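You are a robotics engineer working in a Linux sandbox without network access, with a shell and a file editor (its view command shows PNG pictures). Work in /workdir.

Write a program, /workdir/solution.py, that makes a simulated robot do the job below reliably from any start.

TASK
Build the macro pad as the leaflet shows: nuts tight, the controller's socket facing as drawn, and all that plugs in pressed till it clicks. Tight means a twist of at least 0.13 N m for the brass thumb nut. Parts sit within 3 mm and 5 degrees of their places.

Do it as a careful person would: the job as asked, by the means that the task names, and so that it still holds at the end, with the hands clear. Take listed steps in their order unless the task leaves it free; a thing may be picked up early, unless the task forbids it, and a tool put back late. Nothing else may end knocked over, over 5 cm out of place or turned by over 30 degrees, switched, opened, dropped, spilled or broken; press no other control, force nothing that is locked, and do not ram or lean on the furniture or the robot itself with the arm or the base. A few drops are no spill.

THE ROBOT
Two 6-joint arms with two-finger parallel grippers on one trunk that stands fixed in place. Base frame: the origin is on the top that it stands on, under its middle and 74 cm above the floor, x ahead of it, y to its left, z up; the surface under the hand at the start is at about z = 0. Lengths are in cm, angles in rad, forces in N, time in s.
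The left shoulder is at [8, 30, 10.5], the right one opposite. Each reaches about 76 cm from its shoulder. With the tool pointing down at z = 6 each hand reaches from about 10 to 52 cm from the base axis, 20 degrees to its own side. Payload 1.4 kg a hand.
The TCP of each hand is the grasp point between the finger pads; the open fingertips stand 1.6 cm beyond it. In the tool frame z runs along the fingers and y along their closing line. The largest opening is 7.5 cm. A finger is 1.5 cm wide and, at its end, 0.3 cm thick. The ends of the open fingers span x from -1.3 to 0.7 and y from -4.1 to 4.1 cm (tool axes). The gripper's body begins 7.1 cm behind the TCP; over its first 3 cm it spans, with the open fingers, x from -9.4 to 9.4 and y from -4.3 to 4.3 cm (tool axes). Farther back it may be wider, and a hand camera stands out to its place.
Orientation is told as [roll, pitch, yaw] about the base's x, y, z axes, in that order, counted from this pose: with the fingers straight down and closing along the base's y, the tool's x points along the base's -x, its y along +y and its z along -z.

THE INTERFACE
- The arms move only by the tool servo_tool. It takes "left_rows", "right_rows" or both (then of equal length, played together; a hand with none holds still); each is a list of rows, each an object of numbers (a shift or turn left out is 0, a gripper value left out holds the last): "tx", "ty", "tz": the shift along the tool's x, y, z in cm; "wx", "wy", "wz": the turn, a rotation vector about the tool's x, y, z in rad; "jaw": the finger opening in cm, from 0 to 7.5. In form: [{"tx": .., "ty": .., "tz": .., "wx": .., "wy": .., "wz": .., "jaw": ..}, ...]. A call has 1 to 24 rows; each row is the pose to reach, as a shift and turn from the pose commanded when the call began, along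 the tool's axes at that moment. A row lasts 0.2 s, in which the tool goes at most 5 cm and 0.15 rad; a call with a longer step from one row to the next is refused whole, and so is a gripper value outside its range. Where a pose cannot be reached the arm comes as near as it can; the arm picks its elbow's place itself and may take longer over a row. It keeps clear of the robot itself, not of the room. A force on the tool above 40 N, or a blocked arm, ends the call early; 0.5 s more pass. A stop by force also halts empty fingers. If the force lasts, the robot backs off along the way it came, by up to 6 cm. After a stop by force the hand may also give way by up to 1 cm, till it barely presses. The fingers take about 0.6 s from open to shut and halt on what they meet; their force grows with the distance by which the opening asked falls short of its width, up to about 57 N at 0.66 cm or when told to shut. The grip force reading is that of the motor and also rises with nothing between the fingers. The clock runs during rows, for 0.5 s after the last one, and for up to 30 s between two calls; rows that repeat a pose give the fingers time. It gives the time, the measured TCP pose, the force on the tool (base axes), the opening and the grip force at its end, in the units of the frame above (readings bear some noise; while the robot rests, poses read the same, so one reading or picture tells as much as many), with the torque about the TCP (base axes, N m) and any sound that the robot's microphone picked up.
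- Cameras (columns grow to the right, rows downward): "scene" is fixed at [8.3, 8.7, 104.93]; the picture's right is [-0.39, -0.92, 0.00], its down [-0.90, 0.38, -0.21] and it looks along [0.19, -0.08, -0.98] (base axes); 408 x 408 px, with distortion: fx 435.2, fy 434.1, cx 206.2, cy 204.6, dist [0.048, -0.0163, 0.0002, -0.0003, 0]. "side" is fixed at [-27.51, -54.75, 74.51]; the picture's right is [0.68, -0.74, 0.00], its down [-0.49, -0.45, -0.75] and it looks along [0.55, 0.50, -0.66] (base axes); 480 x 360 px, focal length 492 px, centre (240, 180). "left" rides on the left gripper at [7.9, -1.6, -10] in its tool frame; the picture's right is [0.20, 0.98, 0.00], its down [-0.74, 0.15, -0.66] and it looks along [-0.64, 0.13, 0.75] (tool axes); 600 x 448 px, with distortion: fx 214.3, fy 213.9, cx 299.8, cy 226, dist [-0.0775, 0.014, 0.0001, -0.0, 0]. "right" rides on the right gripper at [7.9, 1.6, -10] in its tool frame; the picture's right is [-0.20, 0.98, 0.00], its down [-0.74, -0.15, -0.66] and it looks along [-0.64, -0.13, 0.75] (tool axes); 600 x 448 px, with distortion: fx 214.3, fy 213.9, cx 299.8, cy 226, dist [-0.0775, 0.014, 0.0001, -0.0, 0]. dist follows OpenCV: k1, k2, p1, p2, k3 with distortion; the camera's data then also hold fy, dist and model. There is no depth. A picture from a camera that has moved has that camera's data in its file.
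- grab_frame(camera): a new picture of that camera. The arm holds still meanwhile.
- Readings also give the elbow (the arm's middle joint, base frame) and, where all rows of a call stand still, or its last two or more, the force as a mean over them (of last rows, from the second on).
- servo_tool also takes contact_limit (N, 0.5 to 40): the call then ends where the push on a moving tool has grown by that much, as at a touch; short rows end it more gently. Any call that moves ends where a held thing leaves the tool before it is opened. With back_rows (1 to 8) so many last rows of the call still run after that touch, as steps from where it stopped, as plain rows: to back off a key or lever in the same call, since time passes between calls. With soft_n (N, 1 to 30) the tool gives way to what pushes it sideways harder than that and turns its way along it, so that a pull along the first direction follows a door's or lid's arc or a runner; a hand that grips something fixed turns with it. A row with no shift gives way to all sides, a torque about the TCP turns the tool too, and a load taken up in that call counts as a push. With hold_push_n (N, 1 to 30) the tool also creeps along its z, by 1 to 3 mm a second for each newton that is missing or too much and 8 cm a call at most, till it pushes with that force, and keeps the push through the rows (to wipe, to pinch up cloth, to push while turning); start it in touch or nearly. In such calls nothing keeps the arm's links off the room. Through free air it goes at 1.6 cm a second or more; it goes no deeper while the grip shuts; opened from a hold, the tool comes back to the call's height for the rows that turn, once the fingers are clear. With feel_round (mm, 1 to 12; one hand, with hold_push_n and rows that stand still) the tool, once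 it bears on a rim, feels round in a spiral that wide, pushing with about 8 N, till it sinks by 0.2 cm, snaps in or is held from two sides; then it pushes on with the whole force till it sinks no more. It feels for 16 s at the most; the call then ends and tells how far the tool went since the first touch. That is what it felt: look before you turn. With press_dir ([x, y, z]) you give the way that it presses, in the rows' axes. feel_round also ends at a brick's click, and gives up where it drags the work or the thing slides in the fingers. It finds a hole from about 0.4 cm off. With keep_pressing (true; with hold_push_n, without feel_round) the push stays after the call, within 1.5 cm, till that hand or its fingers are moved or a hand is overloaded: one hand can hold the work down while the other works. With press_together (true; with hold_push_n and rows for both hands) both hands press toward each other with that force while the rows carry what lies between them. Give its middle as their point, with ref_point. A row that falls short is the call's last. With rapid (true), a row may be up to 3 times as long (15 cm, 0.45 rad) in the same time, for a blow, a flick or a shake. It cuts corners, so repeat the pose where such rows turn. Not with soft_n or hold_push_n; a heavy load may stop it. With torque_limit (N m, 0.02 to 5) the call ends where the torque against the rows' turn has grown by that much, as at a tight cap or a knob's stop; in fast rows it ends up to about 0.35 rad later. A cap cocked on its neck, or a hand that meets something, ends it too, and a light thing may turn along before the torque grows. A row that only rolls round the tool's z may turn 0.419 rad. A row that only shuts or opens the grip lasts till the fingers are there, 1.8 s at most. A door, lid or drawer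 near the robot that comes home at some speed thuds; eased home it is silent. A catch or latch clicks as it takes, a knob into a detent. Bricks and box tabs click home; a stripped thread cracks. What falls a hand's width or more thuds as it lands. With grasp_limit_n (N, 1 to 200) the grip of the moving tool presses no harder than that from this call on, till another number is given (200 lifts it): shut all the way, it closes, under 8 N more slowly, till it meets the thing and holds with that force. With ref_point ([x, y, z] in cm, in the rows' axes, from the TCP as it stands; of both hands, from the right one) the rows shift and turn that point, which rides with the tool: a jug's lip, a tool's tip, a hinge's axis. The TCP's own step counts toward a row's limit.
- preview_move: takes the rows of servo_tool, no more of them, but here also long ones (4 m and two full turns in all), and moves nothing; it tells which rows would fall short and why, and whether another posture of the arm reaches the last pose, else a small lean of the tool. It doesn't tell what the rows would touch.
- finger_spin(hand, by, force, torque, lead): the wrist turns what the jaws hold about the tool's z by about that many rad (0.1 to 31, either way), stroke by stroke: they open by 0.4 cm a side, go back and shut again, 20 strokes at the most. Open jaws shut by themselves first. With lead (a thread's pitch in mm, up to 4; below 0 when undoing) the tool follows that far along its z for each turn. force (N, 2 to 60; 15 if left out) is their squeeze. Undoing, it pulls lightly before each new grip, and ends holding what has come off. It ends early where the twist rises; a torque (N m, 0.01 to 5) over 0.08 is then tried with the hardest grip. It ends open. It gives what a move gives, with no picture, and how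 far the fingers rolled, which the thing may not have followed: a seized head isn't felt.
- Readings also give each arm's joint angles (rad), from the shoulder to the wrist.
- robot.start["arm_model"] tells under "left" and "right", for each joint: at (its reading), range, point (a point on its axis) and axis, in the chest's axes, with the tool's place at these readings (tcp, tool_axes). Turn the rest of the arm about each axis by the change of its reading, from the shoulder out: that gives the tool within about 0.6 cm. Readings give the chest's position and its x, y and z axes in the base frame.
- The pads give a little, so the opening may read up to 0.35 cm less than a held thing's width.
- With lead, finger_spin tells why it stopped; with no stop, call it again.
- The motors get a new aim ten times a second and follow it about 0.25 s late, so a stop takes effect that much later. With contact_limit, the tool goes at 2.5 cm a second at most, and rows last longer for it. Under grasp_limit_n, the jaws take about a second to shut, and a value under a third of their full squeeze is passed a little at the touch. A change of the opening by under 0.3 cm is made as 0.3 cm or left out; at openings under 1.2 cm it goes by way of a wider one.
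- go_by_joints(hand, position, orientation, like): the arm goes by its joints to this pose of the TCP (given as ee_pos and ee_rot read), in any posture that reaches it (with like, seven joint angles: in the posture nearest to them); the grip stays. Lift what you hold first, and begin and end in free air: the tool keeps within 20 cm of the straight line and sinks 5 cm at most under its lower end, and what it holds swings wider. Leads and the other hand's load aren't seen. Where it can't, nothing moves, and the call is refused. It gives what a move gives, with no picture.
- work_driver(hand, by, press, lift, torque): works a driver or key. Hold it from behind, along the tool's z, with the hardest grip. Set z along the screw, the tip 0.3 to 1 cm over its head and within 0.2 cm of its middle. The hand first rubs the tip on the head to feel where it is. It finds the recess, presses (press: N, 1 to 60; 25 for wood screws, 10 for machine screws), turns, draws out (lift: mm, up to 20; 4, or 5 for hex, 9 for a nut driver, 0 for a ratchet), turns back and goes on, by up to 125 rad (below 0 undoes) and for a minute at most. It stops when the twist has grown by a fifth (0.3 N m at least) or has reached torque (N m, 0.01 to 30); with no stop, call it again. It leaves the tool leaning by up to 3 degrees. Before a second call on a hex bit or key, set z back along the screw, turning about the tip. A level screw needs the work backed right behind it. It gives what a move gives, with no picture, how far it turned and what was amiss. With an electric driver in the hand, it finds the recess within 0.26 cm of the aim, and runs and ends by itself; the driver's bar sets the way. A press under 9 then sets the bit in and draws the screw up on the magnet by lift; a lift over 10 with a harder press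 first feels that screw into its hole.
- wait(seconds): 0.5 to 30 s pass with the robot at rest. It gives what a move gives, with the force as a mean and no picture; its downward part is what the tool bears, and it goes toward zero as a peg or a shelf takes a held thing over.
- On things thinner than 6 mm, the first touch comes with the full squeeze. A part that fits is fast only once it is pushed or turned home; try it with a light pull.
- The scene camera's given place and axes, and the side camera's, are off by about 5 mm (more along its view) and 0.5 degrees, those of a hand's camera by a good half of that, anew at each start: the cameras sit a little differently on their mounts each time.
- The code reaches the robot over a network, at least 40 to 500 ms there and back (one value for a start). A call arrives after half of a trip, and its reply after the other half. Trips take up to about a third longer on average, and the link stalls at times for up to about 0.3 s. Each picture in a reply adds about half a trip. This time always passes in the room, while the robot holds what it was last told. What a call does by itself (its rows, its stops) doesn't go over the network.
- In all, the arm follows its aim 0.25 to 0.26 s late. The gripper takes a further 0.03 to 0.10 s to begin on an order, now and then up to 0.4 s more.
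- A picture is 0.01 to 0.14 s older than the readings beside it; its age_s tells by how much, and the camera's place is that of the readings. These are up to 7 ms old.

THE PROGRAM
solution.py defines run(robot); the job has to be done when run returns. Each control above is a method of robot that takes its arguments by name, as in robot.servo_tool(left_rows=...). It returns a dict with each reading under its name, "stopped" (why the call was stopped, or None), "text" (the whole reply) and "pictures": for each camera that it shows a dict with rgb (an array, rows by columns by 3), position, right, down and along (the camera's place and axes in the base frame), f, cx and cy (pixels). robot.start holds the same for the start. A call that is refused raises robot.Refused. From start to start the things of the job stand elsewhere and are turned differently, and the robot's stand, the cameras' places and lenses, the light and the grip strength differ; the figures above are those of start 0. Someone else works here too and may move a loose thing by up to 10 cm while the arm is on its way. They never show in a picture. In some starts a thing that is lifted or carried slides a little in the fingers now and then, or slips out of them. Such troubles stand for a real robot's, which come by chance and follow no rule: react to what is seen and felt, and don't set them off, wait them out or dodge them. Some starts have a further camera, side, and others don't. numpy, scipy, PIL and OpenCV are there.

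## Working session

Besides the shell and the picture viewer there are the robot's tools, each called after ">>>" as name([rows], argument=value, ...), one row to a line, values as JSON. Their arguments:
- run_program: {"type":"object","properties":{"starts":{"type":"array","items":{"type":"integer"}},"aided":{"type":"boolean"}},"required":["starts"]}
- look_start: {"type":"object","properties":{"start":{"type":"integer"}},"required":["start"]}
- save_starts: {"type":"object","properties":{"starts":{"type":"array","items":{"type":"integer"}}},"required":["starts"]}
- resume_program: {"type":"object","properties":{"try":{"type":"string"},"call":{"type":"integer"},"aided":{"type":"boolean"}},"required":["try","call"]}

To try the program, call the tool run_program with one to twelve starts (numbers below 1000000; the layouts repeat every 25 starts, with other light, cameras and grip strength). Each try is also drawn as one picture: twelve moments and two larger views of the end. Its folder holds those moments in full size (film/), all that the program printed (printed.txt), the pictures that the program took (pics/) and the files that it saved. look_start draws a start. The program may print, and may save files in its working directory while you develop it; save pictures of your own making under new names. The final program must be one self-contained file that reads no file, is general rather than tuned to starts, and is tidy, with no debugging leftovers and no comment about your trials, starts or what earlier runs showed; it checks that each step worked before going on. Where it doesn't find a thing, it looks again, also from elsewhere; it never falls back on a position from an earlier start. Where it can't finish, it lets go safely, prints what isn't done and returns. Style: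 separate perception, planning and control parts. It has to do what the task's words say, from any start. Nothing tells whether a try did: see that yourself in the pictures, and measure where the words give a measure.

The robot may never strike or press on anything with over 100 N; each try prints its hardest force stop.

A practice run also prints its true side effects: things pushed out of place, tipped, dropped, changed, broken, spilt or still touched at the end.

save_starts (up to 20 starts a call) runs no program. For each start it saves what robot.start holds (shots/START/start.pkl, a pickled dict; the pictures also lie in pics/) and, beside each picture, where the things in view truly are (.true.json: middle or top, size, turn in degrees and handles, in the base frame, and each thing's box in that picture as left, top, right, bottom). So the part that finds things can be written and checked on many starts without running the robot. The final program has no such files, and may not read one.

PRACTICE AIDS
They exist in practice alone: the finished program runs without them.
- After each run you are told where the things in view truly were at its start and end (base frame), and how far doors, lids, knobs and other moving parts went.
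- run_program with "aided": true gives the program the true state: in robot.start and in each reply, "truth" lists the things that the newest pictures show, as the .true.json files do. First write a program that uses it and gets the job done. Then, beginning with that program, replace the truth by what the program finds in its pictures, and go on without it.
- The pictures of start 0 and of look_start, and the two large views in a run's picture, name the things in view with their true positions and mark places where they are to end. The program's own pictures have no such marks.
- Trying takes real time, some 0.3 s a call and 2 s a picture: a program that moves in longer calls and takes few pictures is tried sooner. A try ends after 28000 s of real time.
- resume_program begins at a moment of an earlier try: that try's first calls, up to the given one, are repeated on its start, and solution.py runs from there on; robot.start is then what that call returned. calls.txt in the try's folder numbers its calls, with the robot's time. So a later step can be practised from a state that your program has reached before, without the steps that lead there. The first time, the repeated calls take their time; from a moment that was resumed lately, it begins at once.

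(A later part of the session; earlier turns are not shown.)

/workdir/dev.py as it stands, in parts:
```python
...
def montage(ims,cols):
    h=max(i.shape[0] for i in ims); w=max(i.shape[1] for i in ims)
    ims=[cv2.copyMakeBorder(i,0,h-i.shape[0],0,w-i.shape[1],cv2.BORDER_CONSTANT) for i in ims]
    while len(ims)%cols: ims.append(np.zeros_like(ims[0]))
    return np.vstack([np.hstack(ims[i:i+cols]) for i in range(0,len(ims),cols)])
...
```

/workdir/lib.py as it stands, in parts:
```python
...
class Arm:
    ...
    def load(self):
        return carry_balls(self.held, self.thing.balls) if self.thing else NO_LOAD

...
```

```bash
cd /workdir; for d in runs/03[1-3]*; do echo "== $d"; grep -E "  pad |thread|=====" $d/log.txt | awk '/===== 7/{exit} {print}' | grep -v "=====" | cut -c8-110 | paste - - | head -14; done | cut -c1-200
```

```text
== runs/031_start0
c65   pad 47/47 good=False [ 0.    0.03 -0.01 -0.21]	c69   thread False (0, 0) [ 0.09  0.18  2.14  0.09 -0.11 -0.01] w5.55 gf16.2 F[1.9, -0.6, 7.1]
c71   pad 46/46 good=False [ 0.    0.01 -0.01 -0.12]	c75   thread False (0, 0) [ 0.05 -0.02  2.24  0.03 -0.13 -0.1 ] w5.55 gf16.4 F[-0.2, 0.5, 8.5]
c77   pad 45/45 good=False [ 0.    0.   -0.01  0.05]	c81   thread True (0.12, 0) [ 0.14  0.04  1.29  0.1  -0.12  0.02] w5.55 gf16.3 F[1.0, 1.6, 0.8]
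c98   pad 52/54 good=True [-0.   -0.   -0.02 -0.  ]	c103   thread True (0, 0) [-0.   -0.01  1.2  -0.01 -0.28 -0.01] w5.55 gf12.3 F[0.0, -0.6, -0.2]
c120   pad 40/56 good=False [ 0.02  0.07 -0.02  0.14]	c126   thread False (0, 0) [-0.22 -0.22  1.92 -0.58  0.15  0.02] w5.55 gf10.2 F[0.1, 0.3, 8.5]
c128   pad 44/52 good=False [-0.06 -0.04 -0.03 -0.12]	c132   thread True (0, 0) [-0.01 -0.03  1.01 -0.15  0.14 -0.06] w5.55 gf10.6 F[-0.2, -0.4, 0.8]
c150   pad 124/125 good=True [-0.   -0.01 -0.03  0.02]	c156   thread True (0, 0) [-0.03 -0.    1.23 -0.59 -0.63  0.07] w5.58 gf15.7 F[1.6, -0.6, 0.3]
c172   pad 146/149 good=True [-0.02  0.08 -0.13 -0.02]	c178   thread True (0, 0) [-0.08 -0.06  1.01  0.02 -0.05 -0.09] w5.55 gf13.9 F[1.0, -1.7, 0.5]
== runs/031_start12
c47   pad 44/44 good=False [-0.    0.11 -0.   -0.1 ]	c52   thread True (0, 0) [ 0.01 -0.1   1.46  0.23 -0.01 -0.25] w5.55 gf14.3 F[-0.5, 0.7, 1.0]
c70 TROUBLE the circuit board has slipped ['thread', 'look_past', 'travel', 'follow', 'play']	c87   pad 54/55 good=True [ 0.   -0.06 -0.02 -0.02]
c91   thread True (0, 0) [ 0.02  0.04  1.14  0.75 -0.11  0.12] w5.55 gf13.8 F[-0.4, 0.1, 0.3]	c110   pad 46/48 good=False [-0.01  0.06 -0.02  0.03]
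c114   thread True (0, 0) [-0.06 -0.1   1.1   0.   -0.2  -0.14] w5.55 gf11.7 F[0.8, -1.3, 0.5]	c131   pad 106/117 good=True [-0.   -0.   -0.01 -0.  ]
c135   thread True (0, 0) [-0.02 -0.05  0.79 -0.21 -0.01 -0.21] w5.59 gf17.4 F[-0.1, 0.1, 0.2]	c152   pad 138/145 good=True [-0.01 -0.   -0.01 -0.  ]
c156   thread True (0, 0) [-0.08  0.11  0.71 -0.07 -0.69  0.02] w5.51 gf12.7 F[-0.7, -1.0, -0.6]	
== runs/031_start6
c85   pad 47/47 good=False [-0.    0.07 -0.    0.04]	c89   thread True (0, 0) [-0.04 -0.03  1.4  -0.04 -0.22  0.03] w5.54 gf14.9 F[-0.1, -0.5, -0.9]
c106   pad 88/91 good=True [ 0.08  0.08 -0.01 -0.1 ]	c110   thread False (0, 0) [ 0.17  0.09  1.23  0.3  -0.07 -0.11] w1.08 gf54.9 F[-1.0, -0.6, 0.0]
c112   pad 53/55 good=True [-0.02  0.   -0.02 -0.01]	c116   thread False (0, 0) [-0.07 -0.1   2.   -0.02  0.2   0.18] w1.08 gf54.6 F[-1.3, -0.5, 11.1]
c118   pad 54/56 good=True [ 0.06  0.03 -0.01  0.07]	c122   thread False (0.12, 0) [0.28 0.09 1.28 0.37 0.1  0.  ] w1.08 gf55.6 F[1.6, -0.3, 0.6]
c124   pad 53/56 good=True [ 0.    0.01 -0.02  0.12]	c129   thread False (-0.12, 0) [-0.16 -0.04  2.01  0.6   0.32  0.3 ] w1.08 gf54.9 F[0.3, -0.7, 8.5]
c131   pad 53/56 good=True [ 0.06  0.05 -0.01 -0.1 ]	c137   thread False (0, 0.12) [-0.05  0.32  2.02  0.37  0.22  0.04] w1.08 gf54.8 F[0.5, -0.5, 7.6]
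c139   pad 53/56 good=True [ 0.02  0.01 -0.01 -0.08]	c143   thread False (0, -0.12) [ 0.03 -0.19  1.99 -0.01  0.09 -0.22] w1.08 gf54.6 F[-2.1, -0.8, 8.5]
c160   pad 53/56 good=True [-0.   -0.   -0.01  0.1 ]	c166   thread False (0, 0) [ 0.05  0.02  1.53  0.31  0.02 -0.07] w1.08 gf55.2 F[0.2, 0.1, 1.1]
c168   pad 53/55 good=True [ 0.03  0.07 -0.01 -0.21]	c172   thread False (0, 0) [-0.02  0.01  1.25 -0.13 -0.06 -0.33] w1.08 gf55.3 F[0.3, -1.0, 0.8]
c174   pad 53/55 good=True [-0.01 -0.01 -0.01  0.03]	c179   thread False (0.12, 0) [ 0.1   0.11  1.4  -0.21 -0.02 -0.05] w1.08 gf55.4 F[0.6, 0.3, -0.7]
c181   pad 52/55 good=True [-0.01 -0.   -0.01  0.1 ]	c185   thread False (-0.12, 0) [-0.15 -0.07  2.07  0.09  0.03 -0.07] w1.08 gf55.0 F[0.0, -0.4, 11.1]
c187   pad 52/55 good=True [ 0.03 -0.   -0.01  0.21]	c191   thread False (0, 0.12) [ 0.05  0.07  1.31 -0.5  -0.07  0.16] w1.08 gf54.7 F[-0.1, -1.2, 0.8]
c193   pad 53/55 good=True [ 0.    0.02 -0.01 -0.  ]	c198   thread False (0, -0.12) [ 0.02 -0.    1.38  0.08  0.02 -0.08] w1.08 gf55.5 F[0.1, -0.4, 0.1]
c216   pad 57/60 good=True [-0.   -0.03 -0.02 -0.11]	c222   thread False (0, 0) [ 0.01  0.1   1.96  0.37  0.59 -0.32] w1.08 gf54.9 F[-2.1, -1.6, 6.1]
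== runs/032_start6
== runs/033_start1
c50   pad 47/48 good=False [ 0.03 -0.18 -0.    0.05]	c55   thread True (0, 0) [-0.04 -0.25  1.55  0.01  0.19  0.05] w5.54 gf13.3 F[1.2, 0.7, 0.1]
c72   pad 56/58 good=True [-0.09  0.11 -0.    0.16]	c77   thread False (0, 0) [-0.17 -0.18  1.48 -0.59  4.09  0.68] w5.58 gf10.4 F[-1.3, 0.4, 0.0]
c79   pad 52/54 good=True [-0.   -0.   -0.01  0.08]	c85   thread False (0, 0) [-0.06 -0.18  2.08 -0.58  0.1   0.34] w5.58 gf9.1 F[-0.4, 0.7, 7.0]
c87   pad 51/52 good=True [ 0.03 -0.01 -0.01  0.08]	c91   thread False (0.12, 0) [ 0.05 -0.03  2.13 -0.61 -0.09 -0.01] w5.58 gf9.8 F[-1.3, 0.1, 11.7]
c93   pad 49/49 good=False [-0.02 -0.01 -0.01  0.03]	c97   thread True (-0.12, 0) [-0.21 -0.03  1.13  0.59 -0.66  0.06] w5.58 gf9.0 F[-0.6, 0.8, -0.3]
c116   pad 52/53 good=True [ 0.   -0.   -0.01 -0.  ]	c120   thread True (0, 0) [ 0.03 -0.13  1.08 -0.01  0.24 -0.15] w5.54 gf13.7 F[-0.1, -0.6, 0.3]
c137   pad 127/130 good=True [-0.01 -0.   -0.01 -0.01]	c141   thread True (0, 0) [ 0.   -0.04  0.8  -0.05  0.12  0.04] w5.58 gf12.6 F[0.1, -0.7, 0.3]
c157   pad 140/157 good=True [-0.    0.    0.   -0.01]	c162   thread True (0, 0) [-0.12  0.01  0.72 -0.42  0.13 -0.1 ] w5.54 gf13.6 F[-0.6, 0.6, -0.4]
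== runs/033_start15
c66   pad 40/50 good=False [-0.    0.04 -0.    0.22]	c72   thread False (0, 0) [ 0.16 -0.06  1.93  0.12 -4.03 -0.  ] w5.56 gf13.2 F[0.6, -0.3, 0.5]
c74   pad 40/50 good=False [-0.    0.05 -0.   -0.06]	c80   thread False (0, 0) [ 0.07 -0.05  1.84 -0.59 -4.92  0.1 ] w5.56 gf13.5 F[0.0, -0.8, 2.1]
c82   pad 43/60 good=False [ 0.14 -0.    0.   -0.19]	c86   thread False (0.12, 0) [-0.28  0.01  1.55 -0.76 -7.74 -0.3 ] w5.56 gf14.0 F[0.4, -1.7, 1.4]
c88   pad 43/56 good=False [ 0.15  0.08  0.   -0.21]	c92   thread False (-0.12, 0) [ 0.07 -0.02  1.66 -0.38 -6.44 -0.47] w5.56 gf13.4 F[-0.2, -0.5, 2.8]
c94   pad 43/57 good=False [ 0.16  0.02  0.   -0.05]	c99   thread False (0, 0.12) [-0.28  0.08  2.08 -0.21 -2.77 -0.07] w5.56 gf14.5 F[0.9, -0.1, 2.5]
c101   pad 40/54 good=False [ 0.14  0.08  0.   -0.19]	c107   thread False (0, -0.12) [-0.    0.14  2.06 -0.41 -3.28 -0.2 ] w5.56 gf13.9 F[0.1, -0.6, 2.5]
== runs/033_start16
c49   pad 51/51 good=False [-0.1   0.1  -0.01 -0.27]	c55   thread True (0, 0) [-0.08  0.03  1.66 -0.    0.06 -0.19] w5.55 gf14.9 F[-0.3, 1.2, 1.0]
c73 TROUBLE the circuit board has slipped ['thread', 'look_past', 'travel', 'follow', 'play']	c98   pad 85/92 good=True [-0.13 -0.05 -0.01 -0.07]
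c104   thread False (0, 0) [-0.26 -0.11  2.09 -0.29  0.52 -0.45] w1.07 gf59.6 F[0.4, -0.6, 4.9]	c106   pad 84/90 good=True [-0.16 -0.03 -0.01 -0.11]
c111   thread False (0, 0) [-0.44 -0.01  2.12 -0.27  0.6  -0.33] w1.07 gf59.7 F[0.8, -0.8, 12.1]	c113   pad 81/86 good=True [-0.06  0.03 -0.03 -0.11]
c117   thread False (0.12, 0) [-0.22 -0.    2.09 -0.27  0.65 -0.37] w1.07 gf60.1 F[-1.3, -2.5, 12.6]	c119   pad 82/86 good=True [-0.05 -0.01 -0.01 -0.11]
c123   thread False (-0.12, 0) [-0.36  0.26  2.05  0.    0.36 -0.29] w1.07 gf59.8 F[1.6, -2.4, 11.4]	c125   pad 81/86 good=True [ 0.01  0.02 -0.03 -0.11]
c129   thread False (0, 0.12) [-0.03  0.24  2.03  0.23  0.38 -0.39] w1.07 gf60.3 F[0.0, -2.0, 8.4]	c131   pad 82/87 good=True [-0.02 -0.02 -0.04 -0.13]
c137   thread False (0, -0.12) [-0.06 -0.28  2.03 -0.48  0.25  0.18] w1.07 gf59.4 F[0.0, -1.0, 6.7]	c156   pad 141/146 good=True [ 0.07 -0.05 -0.04  0.02]
c162   thread True (0, 0) [ 0.12 -0.04  1.44 -0.29  0.14  0.11] w1.07 gf60.5 F[-0.2, 0.2, 0.4]	c180   pad 52/55 good=True [ 0.01  0.   -0.04  0.01]
c184   thread True (0, 0) [ 0.03  0.03  0.98  0.24  0.2  -0.12] w5.52 gf14.2 F[0.2, 1.0, 1.1]	c200   pad 135/136 good=True [-0.    0.   -0.06  0.  ]
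c204   thread True (0, 0) [ 0.16 -0.07  0.79 -0.41  0.55  0.19] w5.58 gf16.2 F[-0.7, 0.2, 0.6]	c220   pad 150/153 good=True [-0.01  0.01 -0.09 -0.02]
c224   thread False (0, 0) [ 0.04 -0.03  1.39  0.42  0.03 -0.07] w5.55 gf15.5 F[0.3, -1.1, 8.8]	c226   pad 141/146 good=True [ 0.02 -0.   -0.09  0.07]
c232   thread False (0, 0) [ 0.16  0.06  1.41  0.43 -0.21  0.06] w5.55 gf15.4 F[0.8, -1.5, 7.7]	c234   pad 144/147 good=True [-0.02 -0.02 -0.08  0.01]
c240   thread False (0.12, 0) [ 0.09  0.2   1.41  1.51 -0.3   0.05] w5.55 gf15.3 F[0.8, -1.4, 8.4]	c242   pad 147/150 good=True [ 0.04 -0.05 -0.08  0.05]
== runs/033_start17
c68   pad 47/49 good=False [-0.03 -0.09 -0.01 -0.26]	c72   thread True (0, 0) [-0.04 -0.11  1.5   0.85  0.23 -0.06] w5.55 gf11.9 F[0.1, 0.7, 0.9]
c92   pad 54/56 good=True [ 0.07 -0.02 -0.01  0.11]	c96   thread True (0, 0) [ 0.14  0.04  1.13 -0.48  0.13  0.13] w1.08 gf58.0 F[-0.7, 0.0, 0.0]
c114   pad 54/61 good=True [-0.   -0.01 -0.01  0.03]	c118   thread False (0, 0) [-0.04 -0.08  1.91  1.1   0.68  0.2 ] w5.52 gf12.2 F[1.5, 3.8, 9.5]
c120   pad 52/61 good=True [-0.02  0.02 -0.01 -0.04]	c124   thread False (0, 0) [ 0.1   0.02  1.81 -0.43  0.51 -0.14] w5.52 gf12.1 F[-1.5, 4.2, 9.1]
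c126   pad 52/60 good=True [-0.01  0.02 -0.01 -0.12]	c130   thread True (0.12, 0) [ 0.16  0.1   0.94  0.42  1.1  -0.15] w5.52 gf12.2 F[0.2, -0.2, -0.3]
c148   pad 130/133 good=True [ 0.    0.   -0.01  0.02]	c152   thread False (0, 0) [-0.08  0.04  1.7  -0.06  0.3   0.08] w5.58 gf12.3 F[-1.0, -0.6, 8.5]
c154   pad 124/124 good=True [ 0.    0.01 -0.01  0.06]	c158   thread True (0, 0) [ 0.08  0.11  0.92 -0.12  0.1   0.1 ] w5.58 gf12.6 F[-0.1, -0.3, -0.3]
c176   pad 137/161 good=True [ 0.01 -0.   -0.01 -0.01]	c180   thread True (0, 0) [ 0.02 -0.01  0.76  1.51  0.5  -0.26] w5.55 gf14.4 F[-1.1, -0.3, 2.3]
== runs/033_start18
c48   pad 44/45 good=False [-0.    0.11 -0.01  0.14]	c52   thread True (0, 0) [ 0.1  -0.03  1.39  0.18  0.37  0.4 ] w5.55 gf12.9 F[-0.7, -1.5, 0.4]
c70   pad 116/126 good=True [-0.01 -0.   -0.01  0.01]	c75   thread False (0, 0) [-0.12 -0.01  2.07  0.27  0.33 -0.24] w1.08 gf53.0 F[2.1, 0.7, 6.6]
c77   pad 120/126 good=True [ 0.09  0.11 -0.02 -0.14]	c82   thread True (0, 0) [ 0.09  0.02  1.12  0.19  0.13 -0.18] w1.08 gf53.2 F[0.5, 0.6, 0.3]
c99   pad 46/49 good=False [-0.18  0.02 -0.02 -0.16]	c104   thread False (0, 0) [-0.23  0.12  1.94 -0.14  0.25 -0.29] w5.55 gf12.7 F[0.4, 1.1, 7.1]
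c106   pad 43/43 good=False [ 0.    0.1  -0.02 -0.42]	c110   thread False (0, 0) [ 0.05  0.16  1.95 -0.52  0.19 -0.57] w5.55 gf12.1 F[0.0, -0.3, 9.1]
c112   pad 42/42 good=False [ 0.    0.13 -0.03 -0.4 ]	c118   thread False (0.12, 0) [-0.05  0.11  1.95  0.16  0.2  -0.36] w5.55 gf12.8 F[0.6, -0.6, 5.1]
c120   pad 43/43 good=False [ 0.    0.12 -0.03 -0.31]	c126   thread False (-0.12, 0) [-0.16  0.14  1.97  0.03  0.27 -0.42] w5.55 gf12.6 F[0.9, 1.6, 6.4]
c128   pad 43/43 good=False [ 0.    0.13 -0.03 -0.44]	c132   thread False (0, 0.12) [-0.12  0.33  1.93 -0.48  0.2  -0.77] w5.55 gf12.7 F[-0.3, 0.1, 9.3]
c134   pad 43/44 good=False [ 0.    0.14 -0.03 -0.4 ]	c140   thread False (0, -0.12) [-0.06  0.12  1.94  0.03  0.36 -0.61] w5.55 gf12.4 F[0.1, 1.0, 7.8]
c159   pad 45/45 good=False [ 0.    0.06 -0.02 -0.35]	c164   thread False (0, 0) [-0.02 -0.01  1.17  0.09  5.43 -0.73] w5.52 gf14.0 F[0.0, -1.2, 1.3]
c166   pad 45/51 good=True [ 0.02  0.03 -0.02 -0.  ]	c172   thread False (0, 0) [-0.2   0.18  1.95  0.14  0.11 -0.14] w5.52 gf14.2 F[-0.2, 0.8, 6.1]
c174   pad 49/52 good=True [-0.03 -0.03 -0.02  0.02]	c180   thread False (0.12, 0) [0.06 0.12 1.94 0.08 0.16 0.04] w5.52 gf14.0 F[0.2, 2.3, 10.3]
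c182   pad 47/51 good=False [-0.03  0.02 -0.03 -0.1 ]	c186   thread False (-0.12, 0) [-0.16 -0.03  1.9   0.09  0.31 -0.01] w5.52 gf13.9 F[0.7, 0.6, 9.3]
c188   pad 48/51 good=False [-0.02 -0.02 -0.02 -0.06]	c194   thread False (0, 0.12) [-0.23  0.19  1.94  0.06  0.31 -0.1 ] w5.52 gf13.7 F[1.2, 0.6, 6.8]
== runs/033_start6
c64   pad 47/47 good=False [-0.    0.14 -0.02  0.04]	c69   thread True (0, 0) [ 0.03 -0.15  1.62  0.43  0.3   0.18] w5.54 gf13.4 F[-0.4, -0.5, 0.9]
c84   pad 52/55 good=True [ 0.    0.   -0.04 -0.1 ]	c90   thread False (0, 0) [-0.1   0.11  2.07  0.63  0.    0.1 ] w1.08 gf54.8 F[-0.1, -0.8, 8.5]
c92   pad 51/54 good=True [-0.   -0.03 -0.03  0.07]	c97   thread True (0, 0) [-0.02 -0.11  0.97  0.74  0.05 -0.08] w1.08 gf54.8 F[-0.1, -0.6, 0.1]
c116   pad 43/54 good=True [ 0.02  0.01 -0.05  0.03]	c122   thread False (0, 0) [ 0.14 -0.06  1.89  0.12 -0.63 -0.09] w5.57 gf11.1 F[-0.2, -0.7, 8.0]
c124   pad 41/49 good=False [ 0.15  0.07 -0.04 -0.11]	c129   thread False (0, 0) [-0.13 -0.07  1.95  0.17 -0.23 -0.08] w5.57 gf10.7 F[0.1, -0.4, 8.6]
c131   pad 41/51 good=False [ 0.02  0.06 -0.04 -0.04]	c137   thread False (0.12, 0) [-0.02 -0.11  1.37  0.79 -4.24 -0.44] w5.57 gf11.3 F[-0.4, -0.9, 1.3]
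c139   pad 42/53 good=False [ 0.06  0.05 -0.05 -0.08]	c143   thread False (-0.12, 0) [ 0.03 -0.21  1.92 -0.26 -0.25 -0.21] w5.57 gf10.6 F[1.2, 1.5, 7.7]
c145   pad 44/52 good=True [-0.09  0.05 -0.05  0.2 ]	c150   thread False (0, 0.12) [ 0.2  -0.17  1.89  0.21 -0.03  0.21] w5.57 gf11.7 F[0.1, 0.5, 6.9]
c152   pad 44/54 good=False [ 0.04  0.01 -0.05 -0.02]	c156   thread True (0, -0.12) [ 0.02  0.14  0.89 -0.1  -0.43  0.18] w5.57 gf11.1 F[-0.3, -1.3, 0.8]
c173   pad 116/129 good=True [ 0.   -0.01 -0.02 -0.  ]	c179   thread False (0, 0) [-0.12  0.06  1.77 -0.44 -0.21 -0.13] w5.59 gf10.0 F[0.1, 0.7, 8.4]
c181   pad 111/123 good=True [-0.02 -0.05 -0.07  0.09]	c185   thread False (0, 0) [ 0.   -0.03  0.94 -0.58  5.44 -0.46] w5.59 gf9.9 F[-0.8, 0.1, 2.1]
c187   pad 115/126 good=True [ 0.01 -0.01 -0.06 -0.04]	c192   thread False (0.12, 0) [ 0.14  0.08  1.7  -0.34  0.23 -0.  ] w5.59 gf10.4 F[0.5, 1.0, 7.6]
c194   pad 110/123 good=True [ 0.05  0.   -0.03 -0.04]	c199   thread False (-0.12, 0) [-0.02 -0.12  1.17 -0.76  2.8   0.06] w5.59 gf9.9 F[-1.6, -0.5, -0.3]
c201   pad 114/126 good=True [ 0.04 -0.05 -0.04 -0.01]	c207   thread False (0, 0.12) [-0.05  0.16  1.67  0.26  0.27 -0.12] w5.59 gf10.4 F[-0.1, 1.0, 6.7]grep: runs/032_start6/log.txt: No such file or directory
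```

```bash
cd /workdir; cat tplan.py | head -60; cat toff.py | head -40; cat rec.py ed.py; cat dev.py | head -60; ls v/*.pkl | head -50
```

```text
# offline: play the whole job through the planner
from lib import *
from dev import *
import sys,time
np.set_printoptions(suppress=True,linewidth=200,precision=1)
def load(s):
    S=pickle.load(open(f'v/scene{s}.pkl','rb')); N={t.name:t for t in LAYERS+PARTS}
    S.marks={N[p.name]:m for p,m in S.marks.items()}; S.finds=[f._replace(part=N[f.part.name]) for f in S.finds]; S.refuted.clear()
    return S
def desc(m): return f"{m.body.side[0]}{m.cost:.1f}"+(f"p{np.degrees(math.asin(-(rotation(-UP*m.grasp.yaw)@m.grasp.hand[:3,:3])[0,2])):.0f}" if abs(m.grasp.hand[2,2])<.99 else '')+('E' if m.grasp.width==1.15 else '')
def play(s):
    S=load(s); R=Room(S); P=Planner(R,S.atlas.bodies); o=[]; t0=time.time(); slow=0
    def move(thing,frame,m,tag):
        o.append(f"{tag}{desc(m)}>{m.target[:2,3].astype(int).tolist()}".replace(' ','')); S.lose(thing,frame); S.expect(thing,m.target); clear(thing,frame)
    def clear(thing,frame):
        if thing in LAYERS and thing is not BASE: return
        for v in S.views: fill_hull(v.bare,v.project(carry(frame,thing.corners*1.2)),1)
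    def uncover(t):
        while t in LAYERS and (c:=S.lying_on(t)):
            f=S.whereabouts(c); m=P.clearing(c,f)
            if m is None: o.append('NOCLEAR'); return
            move(c,f,m,'clear-'+c.name[:4]+':')
    uncover(BASE); b=S.whereabouts(BASE); h=[P.hardship(levelled(b,0)@t) for t in (np.eye(4),HALF_TURN)]
    o.append(f"base{b[:2,3].astype(int).tolist()} h={h[0]:.1f},{h[1]:.1f}"); m=P.resiting(b)
    if m: move(BASE,b,m,'site:'); b=m.target
    S.note_top(BASE,b,P.pad_on(b)); pad=S.pad; o.append(f"({time.time()-t0:.0f}s)")
    for job in LAYERS[1:]+tuple(NUT_SEATS+PLUG_SEATS):
        t=job if job in LAYERS else job.part; nm=t.name.split(); nm=nm[0][:3]+(nm[1][0] if len(nm)>1 else '')
        if S.whereabouts(t) is None: o.append(nm+':unseen'); continue
        uncover(t); L=P.stack_landings(t,pad) if job in LAYERS else P.seat_landings(job,pad)
        for i in range(4):
            t1=time.time(); f=S.whereabouts(t); m,final=P.next_move(t,f,L); slow=max(slow,time.time()-t1)
            if m is None: o.append(f"{nm}:NONE{f[:2,3]}"); break
            if final:
                o.append(f"{nm}:{desc(m)}"); S.lose(t,f); clear(t,f)
                if job in LAYERS: S.note_top(t,pad@m.target,pad)
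                break
            move(t,f,m,f"{nm}{f[:2,3].astype(int).tolist()}:")
    print(s,' '.join(o),f'{time.time()-t0:.0f}s/{slow:.0f}',flush=True)
if __name__=='__main__':
    for s in sys.argv[1:]: play(int(s))
# offline: calibrate recorded surveys, save scenes
from lib import *
from dev import *
import sys,time,lib; lib.DEV=1
np.set_printoptions(suppress=True,linewidth=200,precision=1)
NM=dict(zip(LAYERS,('base','cork','board','spacer','plate','frame')))
for s in [int(a) for a in sys.argv[1:]]:
    t0=time.time()
    vs=pickle.load(open(glob.glob(f'runs/00[89]_start{s}/views.pkl')[0],'rb')); T=plates_true(s); o=[]
    last={}
    for v in vs: v.reading=v.body.chain.forward(v.joints)[0]; v.update()
    bodies=sorted({id(v.body):v.body for v in vs}.values(),key=lambda b:b.side!='right')
    for v in vs[:2]: last[v.body.side]=v
    for v in vs:
        last[v.body.side]=v
        v.robot_balls=np.vstack([MAST]+[w.body.arm_balls(w.joints) for w in last.values()]+[w.body.hand_balls(w.joints) for w in last.values() if w is not v])
    S=Scene(bodies); S.calibrate(vs)
    for p in LAYERS:
        if p not in S.marks: o.append(NM[p]+' MISSING'); continue
        f=S.marks[p].frame; t=T[NM[p]]; c=carry(f,[0,0,{'board':.9,'base':.8}.get(NM[p],-p.thickness/2)]); d=c-t['centre']
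        o.append(f"{NM[p][:2]} {d[0]:.1f},{d[1]:.1f},{d[2]:.1f} y{wrapped(np.degrees(yaw_of(f))-t['yaw'],360/p.turns):.0f}")
    lf=S.leaflets; lf=lf[lf[:,0]<60]
    print(s,'|'.join(o),'end',S.table_end,round(S.kit_end),'parts',len(S.things())-len(S.marks),'/',len(S.finds),'leaf',[(x,y) for x,y in lf[np.r_[True,np.abs(np.diff(lf,axis=0)).max(1)>1.5]].astype(int).tolist()],round(time.time()-t0),'s',flush=True)
    for v in vs: v.bare; v.forget()
    pickle.dump(S,open(f'v/scene{s}.pkl','wb'))
from lib import *
from dev import *
np.set_printoptions(suppress=True,linewidth=200,precision=2)
NAMED={t.name:t for t in LAYERS+PARTS}
def recs(run):
    f=open(glob.glob(f'/workdir/runs/{run}')[0]+'/recs.pkl','rb'); o=[]
    while True:
        try: o.append(pickle.load(f))
        except Exception: return o
def start(s): return pickle.load(open(f'/workdir/shots/{s%25}/start.pkl','rb'))
def views_of(run, s, calibrated=True):
    """Views of a dev run, rebuilt from its pictures and records"""
    d=glob.glob(f'/workdir/runs/{run}')[0]; R=recs(run); S=start(s)
    fs=sorted(f[:-4] for f in glob.glob(d+'/pics/*.png') if not f.split('/')[-1].startswith('000'))
    B={k:Body(k,S) for k in ('left','right')}; out=[]
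    class Lazy:
        def __len__(s): return min(len(R),len(fs))
        def __getitem__(s,i):
            if i>=len(s): raise IndexError
            r=R[i]; b=Body(r['side'],S); b.errors=r['errors']; b.mount=r['mount']; assert fs[i].endswith(r['side'])
            v=View(loadpic(fs[i]),b,r['reading'],r['opening'],r['balls'],r['table']); v.rec=r; v.file=fs[i]; return v
    return Lazy()
def sub(f,a,b,n=1):
    f='/workdir/src/'+f; s=open(f).read(); assert s.count(a)>=1,(f,a); open(f,'w').write(s.replace(a,b) if n==0 else s.replace(a,b,n))
def cut(f,a,b,new):
    """replace from the start of a up to (not including) b; b None = end"""
    f='/workdir/src/'+f; s=open(f).read(); i=s.index(a); j=s.index(b,i+1) if b else len(s); open(f,'w').write(s[:i]+new+s[j:])
"""development helpers"""
import numpy as np, cv2, json, pickle
from scipy.spatial.transform import Rotation as Rot
R0=np.diag([-1.,1,-1])
def rpy2R(r): return Rot.from_euler('xyz',r).as_matrix()@R0
def R2rpy(R): return Rot.from_matrix(R@R0).as_euler('xyz')
def loadpic(path):
    j=json.load(open(path+'.json')); j['rgb']=cv2.imread(path+'.png')[:,:,::-1].copy(); return j
def KD(p):
    return np.array([[p['f'],0,p['cx']],[0,p.get('fy',p['f']),p['cy']],[0,0,1.]]), np.array(p.get('dist',[0]*5),float)
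def camR(p): return np.array([p['right'],p['down'],p['along']],float).T
def proj(p,X):
    K,D=KD(p); Xc=(np.atleast_2d(X)-np.array(p['position']))@camR(p)
    return cv2.projectPoints(Xc,np.zeros(3),np.zeros(3),K,D)[0].reshape(-1,2)
def ray(p,uv):
    K,D=KD(p); n=cv2.undistortPoints(np.array(uv,float).reshape(-1,1,2),K,D).reshape(-1,2)
    d=np.c_[n,np.ones(len(n))]@camR(p).T; return d/np.linalg.norm(d,axis=1,keepdims=True)
def onplane(p,uv,z=0):
    d=ray(p,uv); o=np.array(p['position']); return o+d*((z-o[2])/d[:,2:3])
def tri(obs):
    A=np.zeros((3,3));b=np.zeros(3)
    for p,uv in obs:
        d=ray(p,uv)[0];M=np.eye(3)-np.outer(d,d);A+=M;b+=M@np.array(p['position'])
    return np.linalg.solve(A,b)
def montage(ims,cols):
    h=max(i.shape[0] for i in ims); w=max(i.shape[1] for i in ims)
    ims=[cv2.copyMakeBorder(i,0,h-i.shape[0],0,w-i.shape[1],cv2.BORDER_CONSTANT) for i in ims]
    while len(ims)%cols: ims.append(np.zeros_like(ims[0]))
    return np.vstack([np.hstack(ims[i:i+cols]) for i in range(0,len(ims),cols)])
def up(im,s): return cv2.resize(im,None,fx=s,fy=s,interpolation=cv2.INTER_CUBIC)
def ortho(p,c,yaw,w,h,S,z):
    """top view centred on c; image right = direction yaw"""
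    ex=np.array([np.cos(yaw),np.sin(yaw),0]); ey=np.array([-np.sin(yaw),np.cos(yaw),0])
    a,b=np.meshgrid((np.arange(int(w*S))-(int(w*S)-1)/2)/S,-(np.arange(int(h*S))-(int(h*S)-1)/2)/S)
    X=np.array([c[0],c[1],z])+a[...,None]*ex+b[...,None]*ey
    uv=proj(p,X.reshape(-1,3)).reshape(*a.shape,2).astype(np.float32)
    return cv2.remap(np.ascontiguousarray(p['rgb'][:,:,::-1]),uv[...,0],uv[...,1],cv2.INTER_CUBIC)
import glob
KEY={'macro pad base':'base','cork sheet':'cork','green circuit board':'board','white spacer':'spacer','macro pad switch plate':'plate','orange top frame':'frame'}
def truth(s):
    th={}
    for f in glob.glob(f'/workdir/shots/{s%25}/pics/*.true.json'):
        for t in json.load(open(f))['things']: th[(t['name'],tuple(t['centre']))]=t
    return list(th.values())
def plates_true(s): return {KEY[t['name']]:t for t in truth(s) if t['name'] in KEY}
def views(s): return pickle.load(open(f'/workdir/v/views{s}.pkl','rb'))
SURVEYED=[0,1,2,3,4,5,6,7,8,9,10,11,12,13,14]
def flat_picture(v,frame,w,h,S):
    import lib
    a,b=np.meshgrid((np.arange(int(w*S))-(int(w*S)-1)/2)/S,-(np.arange(int(h*S))-(int(h*S)-1)/2)/S)
    px=v.project(lib.carry(frame,np.stack([a,b,0*a],-1)))
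    return lib.sample(v.raw,px,cv2.INTER_CUBIC)[...,::-1].copy(), v.shows(px)
def crop(v,X,half,scale):
    c=np.round(v.project(np.array([X],float))[0]).astype(int)
    im=cv2.getRectSubPix(np.ascontiguousarray(v.raw[...,::-1]),(2*half+1,2*half+1),(float(c[0]),float(c[1])))
    return up(im,scale)
v/fine0.pkl
v/fine1.pkl
v/fine10.pkl
v/fine11.pkl
v/fine12.pkl
v/fine13.pkl
v/fine14.pkl
v/fine2.pkl
v/fine3.pkl
v/fine4.pkl
v/fine5.pkl
v/fine6.pkl
v/fine7.pkl
v/fine8.pkl
v/fine9.pkl
v/scene0.pkl
v/scene1.pkl
v/scene10.pkl
v/scene11.pkl
v/scene12.pkl
v/scene13.pkl
v/scene14.pkl
v/scene2.pkl
v/scene3.pkl
v/scene4.pkl
v/scene5.pkl
v/scene6.pkl
v/scene7.pkl
v/scene8.pkl
v/scene9.pkl
v/sight.pkl
```

```bash
cd /workdir; python3 - <<'E'
import json,glob,numpy as np
for s in range(25):
    T={}
    for f in glob.glob(f'shots/{s}/pics/*.true.json'):
        d=json.load(open(f)); d=d if isinstance(d,list) else d.get('things',d)
        for t in d:
            c=t.get('centre') or t.get('top') or t.get('middle')
            T[(t['name'],tuple(np.round(c[:2],0)))]=c
    ck=[c for (n,_),c in T.items() if 'cork' in n]
    P=[(n,c) for (n,_),c in T.items()]
    ymin=min(P,key=lambda p:p[1][1]); rmin=min(P,key=lambda p:min(np.hypot(p[1][0]-6,abs(p[1][1])-30),99)); mm=min(P,key=lambda p:np.hypot(*p[1][:2]))
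    print(s,len(P),'cork',ck and np.round(ck[0][:2]),'ymin',ymin[0][:14],np.round(ymin[1][:2]),'| base',rmin[0][:14],np.round(rmin[1][:2],1),round(np.hypot(rmin[1][0]-6,abs(rmin[1][1])-30),1),'| mast',mm[0][:14],np.round(mm[1][:2],1))
E
```

```text
0 16 cork [40. -8.] ymin brass thumb nu [ 47. -38.] | base yellow key swi [ 21.  -17.4] 19.6 | mast small display [7.1 9. ]
1 16 cork [ 40. -38.] ymin small display [ 30. -63.] | base green key swit [ 17.6 -40.5] 15.6 | mast red keycap [ 15.6 -10.4]
2 16 cork [ 40. -18.] ymin blue key switc [ 18. -48.] | base macro pad base [ 17.9 -14.3] 19.7 | mast green key swit [  2.7 -10.1]
3 16 cork [ 40. -18.] ymin brass thumb nu [ 17. -50.] | base green circuit  [ 16.6 -30.1] 10.6 | mast brass thumb nu [ 9.7 -0.9]
4 16 cork [ 38. -39.] ymin green circuit  [ 27. -67.] | base red keycap [ 10.5 -20.4] 10.6 | mast green keycap [15.9 -5.5]
5 16 cork [40. -8.] ymin green key swit [ 24. -41.] | base red key switch [ 18.5 -28.8] 12.6 | mast macro pad base [14.3 -1. ]
6 16 cork [ 40. -18.] ymin brass thumb nu [ 46. -51.] | base blue controlle [ 5.6 13.1] 16.9 | mast red keycap [ 8.7 -3.4]
7 16 cork [ 38. -27.] ymin small display [ 45. -61.] | base yellow key swi [ 14.6 -36.5] 10.8 | mast blue controlle [  2.8 -12.7]
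8 16 cork [41. -7.] ymin brass thumb nu [ 34. -42.] | base green circuit  [ 20.2 -32.2] 14.4 | mast small display [11.  -0.6]
9 16 cork [ 40. -18.] ymin brass thumb nu [ 21. -44.] | base red key switch [ 12.  -25.6] 7.4 | mast yellow keycap [13.  3.]
10 16 cork [ 40. -28.] ymin small display [ 32. -55.] | base blue key switc [ 14.7 -29.3] 8.7 | mast brass thumb nu [ 3.6 -9.4]
11 16 cork [ 41. -37.] ymin macro pad base [ 15. -62.] | base brass thumb nu [ 13.8 -39.5] 12.3 | mast macro pad swit [ 24.  -14.8]
12 16 cork [ 38. -18.] ymin brass thumb nu [ 33. -53.] | base red key switch [  6.6 -16.7] 13.3 | mast small display [10.3  2.8]
13 16 cork [ 40. -18.] ymin blue key switc [ 20. -48.] | base macro pad base [  9.5 -15.4] 15.0 | mast blue controlle [8.7 1.7]
14 16 cork [40. -8.] ymin brass thumb nu [ 52. -38.] | base blue key switc [ 19.8 -22.5] 15.7 | mast yellow key swi [ 13.8 -13.4]
15 16 cork [ 40. -27.] ymin white spacer [ 37. -51.] | base yellow key swi [ 13.  -42.1] 14.0 | mast small display [ 6.8 -9.4]
16 16 cork [ 40. -43.] ymin yellow key swi [ 14. -77.] | base brass thumb nu [ 13.4 -32. ] 7.7 | mast macro pad swit [ 23.5 -18.8]
17 16 cork [ 42. -39.] ymin green key swit [  9. -71.] | base yellow key swi [ 19.2 -32. ] 13.4 | mast yellow keycap [ 17.7 -19.9]
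18 16 cork [40. -8.] ymin green key swit [ 24. -44.] | base blue key switc [ 18.1 -27.2] 12.4 | mast small display [17.7 -1.6]
19 16 cork [ 40. -18.] ymin green circuit  [ 20. -42.] | base blue controlle [ 12.8 -18.2] 13.6 | mast green key swit [12.5 -7.7]
20 16 cork [ 39. -43.] ymin green circuit  [ 25. -74.] | base yellow keycap [ 15.7 -23.7] 11.6 | mast yellow keycap [ 15.7 -23.7]
21 16 cork [ 40. -18.] ymin green circuit  [ 21. -44.] | base yellow key swi [ 15.3 -26.3] 10.0 | mast small display [14.9  2.3]
22 16 cork [40. -8.] ymin yellow key swi [ 29. -35.] | base green circuit  [ 21.9 -30.8] 15.9 | mast blue controlle [8.4 6.4]
23 16 cork [ 40. -17.] ymin red key switch [ 46. -45.] | base macro pad base [ 12.3 -16.9] 14.5 | mast macro pad base [ 12.3 -16.9]
24 16 cork [40. -8.] ymin red key switch [ 33. -44.] | base red keycap [ 9.  13.8] 16.5 | mast red keycap [ 9.  13.8]
```

```bash
cd /workdir; grep -n -E "leant|put |take " runs/033_start15/log.txt | cut -c1-210 | head -30; python3 - <<'E'
from dev import *
import glob
ims=[]
for s in (15,18,4,16):
    for c in ('side','scene'):
        f=f'shots/{s}/pics/000_{c}.png'
        g=glob.glob(f'shots/{s}/pics/*{c}.png')
        if g: ims.append(cv2.imread(g[0]))
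print(len(ims)); cv2.imwrite('v/a.png',montage(ims[:6],3))
E
```

```text
7:  87.8 c37 take base [ 15.79 -17.23   0.88] y89 t0.1 right cost 0.1 yaw 0 at [0.   0.   0.69] pitch 0 fit=True touch=True
11: 119.2 c49 put base [16.   -9.    0.89] y89 t0.0
17: 125.0 c53 take cork sheet [ 40.21 -27.45   1.4 ] y91 t0.1 right cost 0.4 yaw 0 at [0.   0.   0.96] pitch 0 fit=True touch=False
47: 201.5 c107 put cork sheet [ 11.  -52.    0.2] y-63 t0.0
48: 209.3 c109    ! ['the right forearm leant on something, up to 11 N']
49: 210.7 c110    ! ['the right forearm leant on something, up to 19 N', 'stopped in row 1 (right hand): the arm was blocked; the commanded pose is now the measured one']
52: 210.7 c110 put cork sheet [ 11.  -52.    0.2] y-62 t0.0
53: 212.7 c111    ! ['the right forearm leant on something, up to 9 N']
54: 214.1 c112    ! ['the right forearm leant on something, up to 24 N', 'stopped in row 2 (right hand): the arm was blocked; the commanded pose is now the measured one']
57: 214.1 c112 put cork sheet [ 11.  -52.    0.2] y-62 t0.0
58: 216.1 c113    ! ['the right forearm leant on something, up to 12 N', 'stopped in row 4 (right hand): the arm was blocked; the commanded pose is now the measured one']
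61: 216.1 c113 put cork sheet [ 11.  -52.    0.2] y-62 t0.0
62: 217.9 c114    ! ['the right forearm leant on something, up to 7 N']
63: 219.4 c115    ! ['the right forearm leant on something, up to 33 N', 'stopped in row 2 (right hand): the arm was blocked (forearm on something outside); the commanded pose is now the measured one']
67: 219.4 c115 put cork sheet [ 11.  -52.    0.2] y-62 t0.0
68: 221.4 c116    ! ['the right forearm leant on something, up to 6 N']
69: 223.0 c117    ! ['the right forearm leant on something, up to 16 N', 'stopped in row 2 (right hand): the arm was blocked; the commanded pose is now the measured one']
72: 223.0 c117 put cork sheet [ 11.  -52.    0.2] y-62 t0.0
73: 224.8 c118    ! ['the right forearm leant on something, up to 7 N']
74: 226.3 c119    ! ['the right forearm leant on something, up to 11 N', 'stopped in row 2 (right hand): the arm was blocked; the commanded pose is now the measured one']
77: 226.3 c119 put cork sheet [ 11.  -52.    0.2] y-62 t0.0
78: 228.3 c120    ! ['the right forearm leant on something, up to 31 N', 'stopped in row 4 (right hand): the arm was blocked; the commanded pose is now the measured one']
81: 228.3 c120 put cork sheet [ 11.  -52.    0.2] y-62 t0.0
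82: 231.5 c122    ! ['the right forearm leant on something, up to 15 N']
83: 232.6 c123    ! ['the right forearm leant on something, up to 16 N']
84: 233.8 c124    ! ['the right forearm leant on something, up to 18 N']
85: 235.4 c125    ! ['the right forearm leant on something, up to 34 N']
86: 237.1 c126    ! ['the right forearm leant on something, up to 32 N']
87: 238.5 c127    ! ['the right forearm leant on something, up to 31 N']
88: 240.1 c128    ! ['the right forearm leant on something, up to 29 N']
8
```

View /workdir/v/a.png

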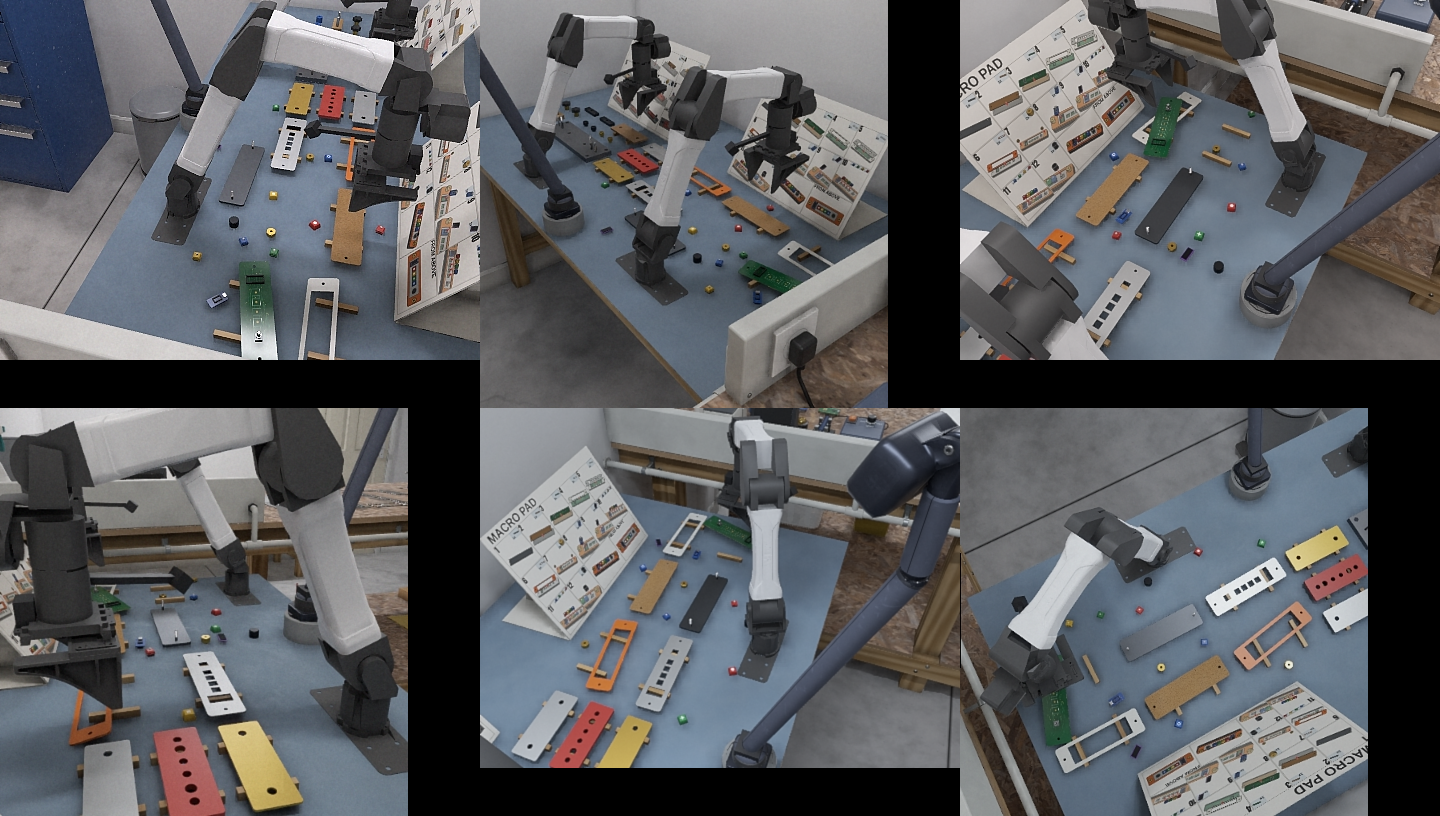

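```bash
cd /workdir; ls runs/033_start15/ runs/033_start15/film; sed -n 44,56p runs/033_start15/log.txt | cut -c1-220; grep -E "^table|table " runs/033_start15/log.txt; sed -n 105,113p runs/033_start15/calls.txt | cut -c1-200; python3 - <<'E'
from dev import *
import glob
fs=sorted(glob.glob('runs/033_start15/film/*'))
print(fs)
cv2.imwrite('v/a.png',montage([cv2.imread(f) for f in fs[-4:]],2))
E
```

```text
runs/033_start15/:
calls.txt
film
film.png
log.txt
pics
printed.txt
recs.pkl
solution.py
step01.pkl.gz
step02.pkl.gz

runs/033_start15/film:
00_0s.png
01_19s.png
02_32s.png
03_51s.png
04_67s.png
05_105s.png
06_117s.png
07_138s.png
08_155s.png
09_184s.png
10_208s.png
11_243s.png
 201.5 c107   thread False (0, -0.12) [-0.    0.14  2.06 -0.41 -3.28 -0.2 ] w5.56 gf13.9 F[0.1, -0.6, 2.5]
 201.5 c107 TROUBLE the cork sheet does not go over the posts ['_run_module_as_main', '_run_code', '<module>', 'attempt', 'lay']
 201.5 c107    held [ 16.4  -12.     3.15] y87 t3.3 true-bel [-0.   -0.01 -0.05] dy-0 tilt3 w5.56 gf13.9 F[0.1, -0.6, 2.5]
 201.5 c107 put cork sheet [ 11.  -52.    0.2] y-63 t0.0
 209.3 c109    ! ['the right forearm leant on something, up to 11 N']
 210.7 c110    ! ['the right forearm leant on something, up to 19 N', 'stopped in row 1 (right hand): the arm was blocked; the commanded pose is now the measured one']
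 210.7 c110 TROUBLE stopped in row 1 (right hand): the arm was blocked; the commanded pose is now the measured one ['recover', 'put_down', 'settle', 'follow', 'play']
 210.7 c110    held [ 11.02 -51.78   2.45] y-62 t0.3 true-bel [ 0.08  0.08 -0.05] dy0 tilt0 w5.56 gf13.9 F[1.2, 0.1, -0.4]
 210.7 c110 put cork sheet [ 11.  -52.    0.2] y-62 t0.0
 212.7 c111    ! ['the right forearm leant on something, up to 9 N']
 214.1 c112    ! ['the right forearm leant on something, up to 24 N', 'stopped in row 2 (right hand): the arm was blocked; the commanded pose is now the measured one']
 214.1 c112 TROUBLE stopped in row 2 (right hand): the arm was blocked; the commanded pose is now the measured one ['recover', 'put_down', 'settle', 'follow', 'play']
 214.1 c112    held [ 10.85 -51.89   4.57] y-62 t0.5 true-bel [0.05 0.09 0.03] dy0 tilt0 w5.56 gf13.9 F[0.5, 1.1, 0.4]
  87.8 c37 table -65.0 9 leaflet 49.0
105 199.9 s servo_tool
106 201.5 s servo_tool
107 201.9 s grab_frame
108 208.2 s servo_tool
109 209.3 s servo_tool
110 210.7 s servo_tool
111 212.7 s servo_tool
112 214.1 s servo_tool
113 216.1 s servo_tool
['runs/033_start15/film/00_0s.png', 'runs/033_start15/film/01_19s.png', 'runs/033_start15/film/02_32s.png', 'runs/033_start15/film/03_51s.png', 'runs/033_start15/film/04_67s.png', 'runs/033_start15/film/05_105s.png', 'runs/033_start15/film/06_117s.png', 'runs/033_start15/film/07_138s.png', 'runs/033_start15/film/08_155s.png', 'runs/033_start15/film/09_184s.png', 'runs/033_start15/film/10_208s.png', 'runs/033_start15/film/11_243s.png']
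```

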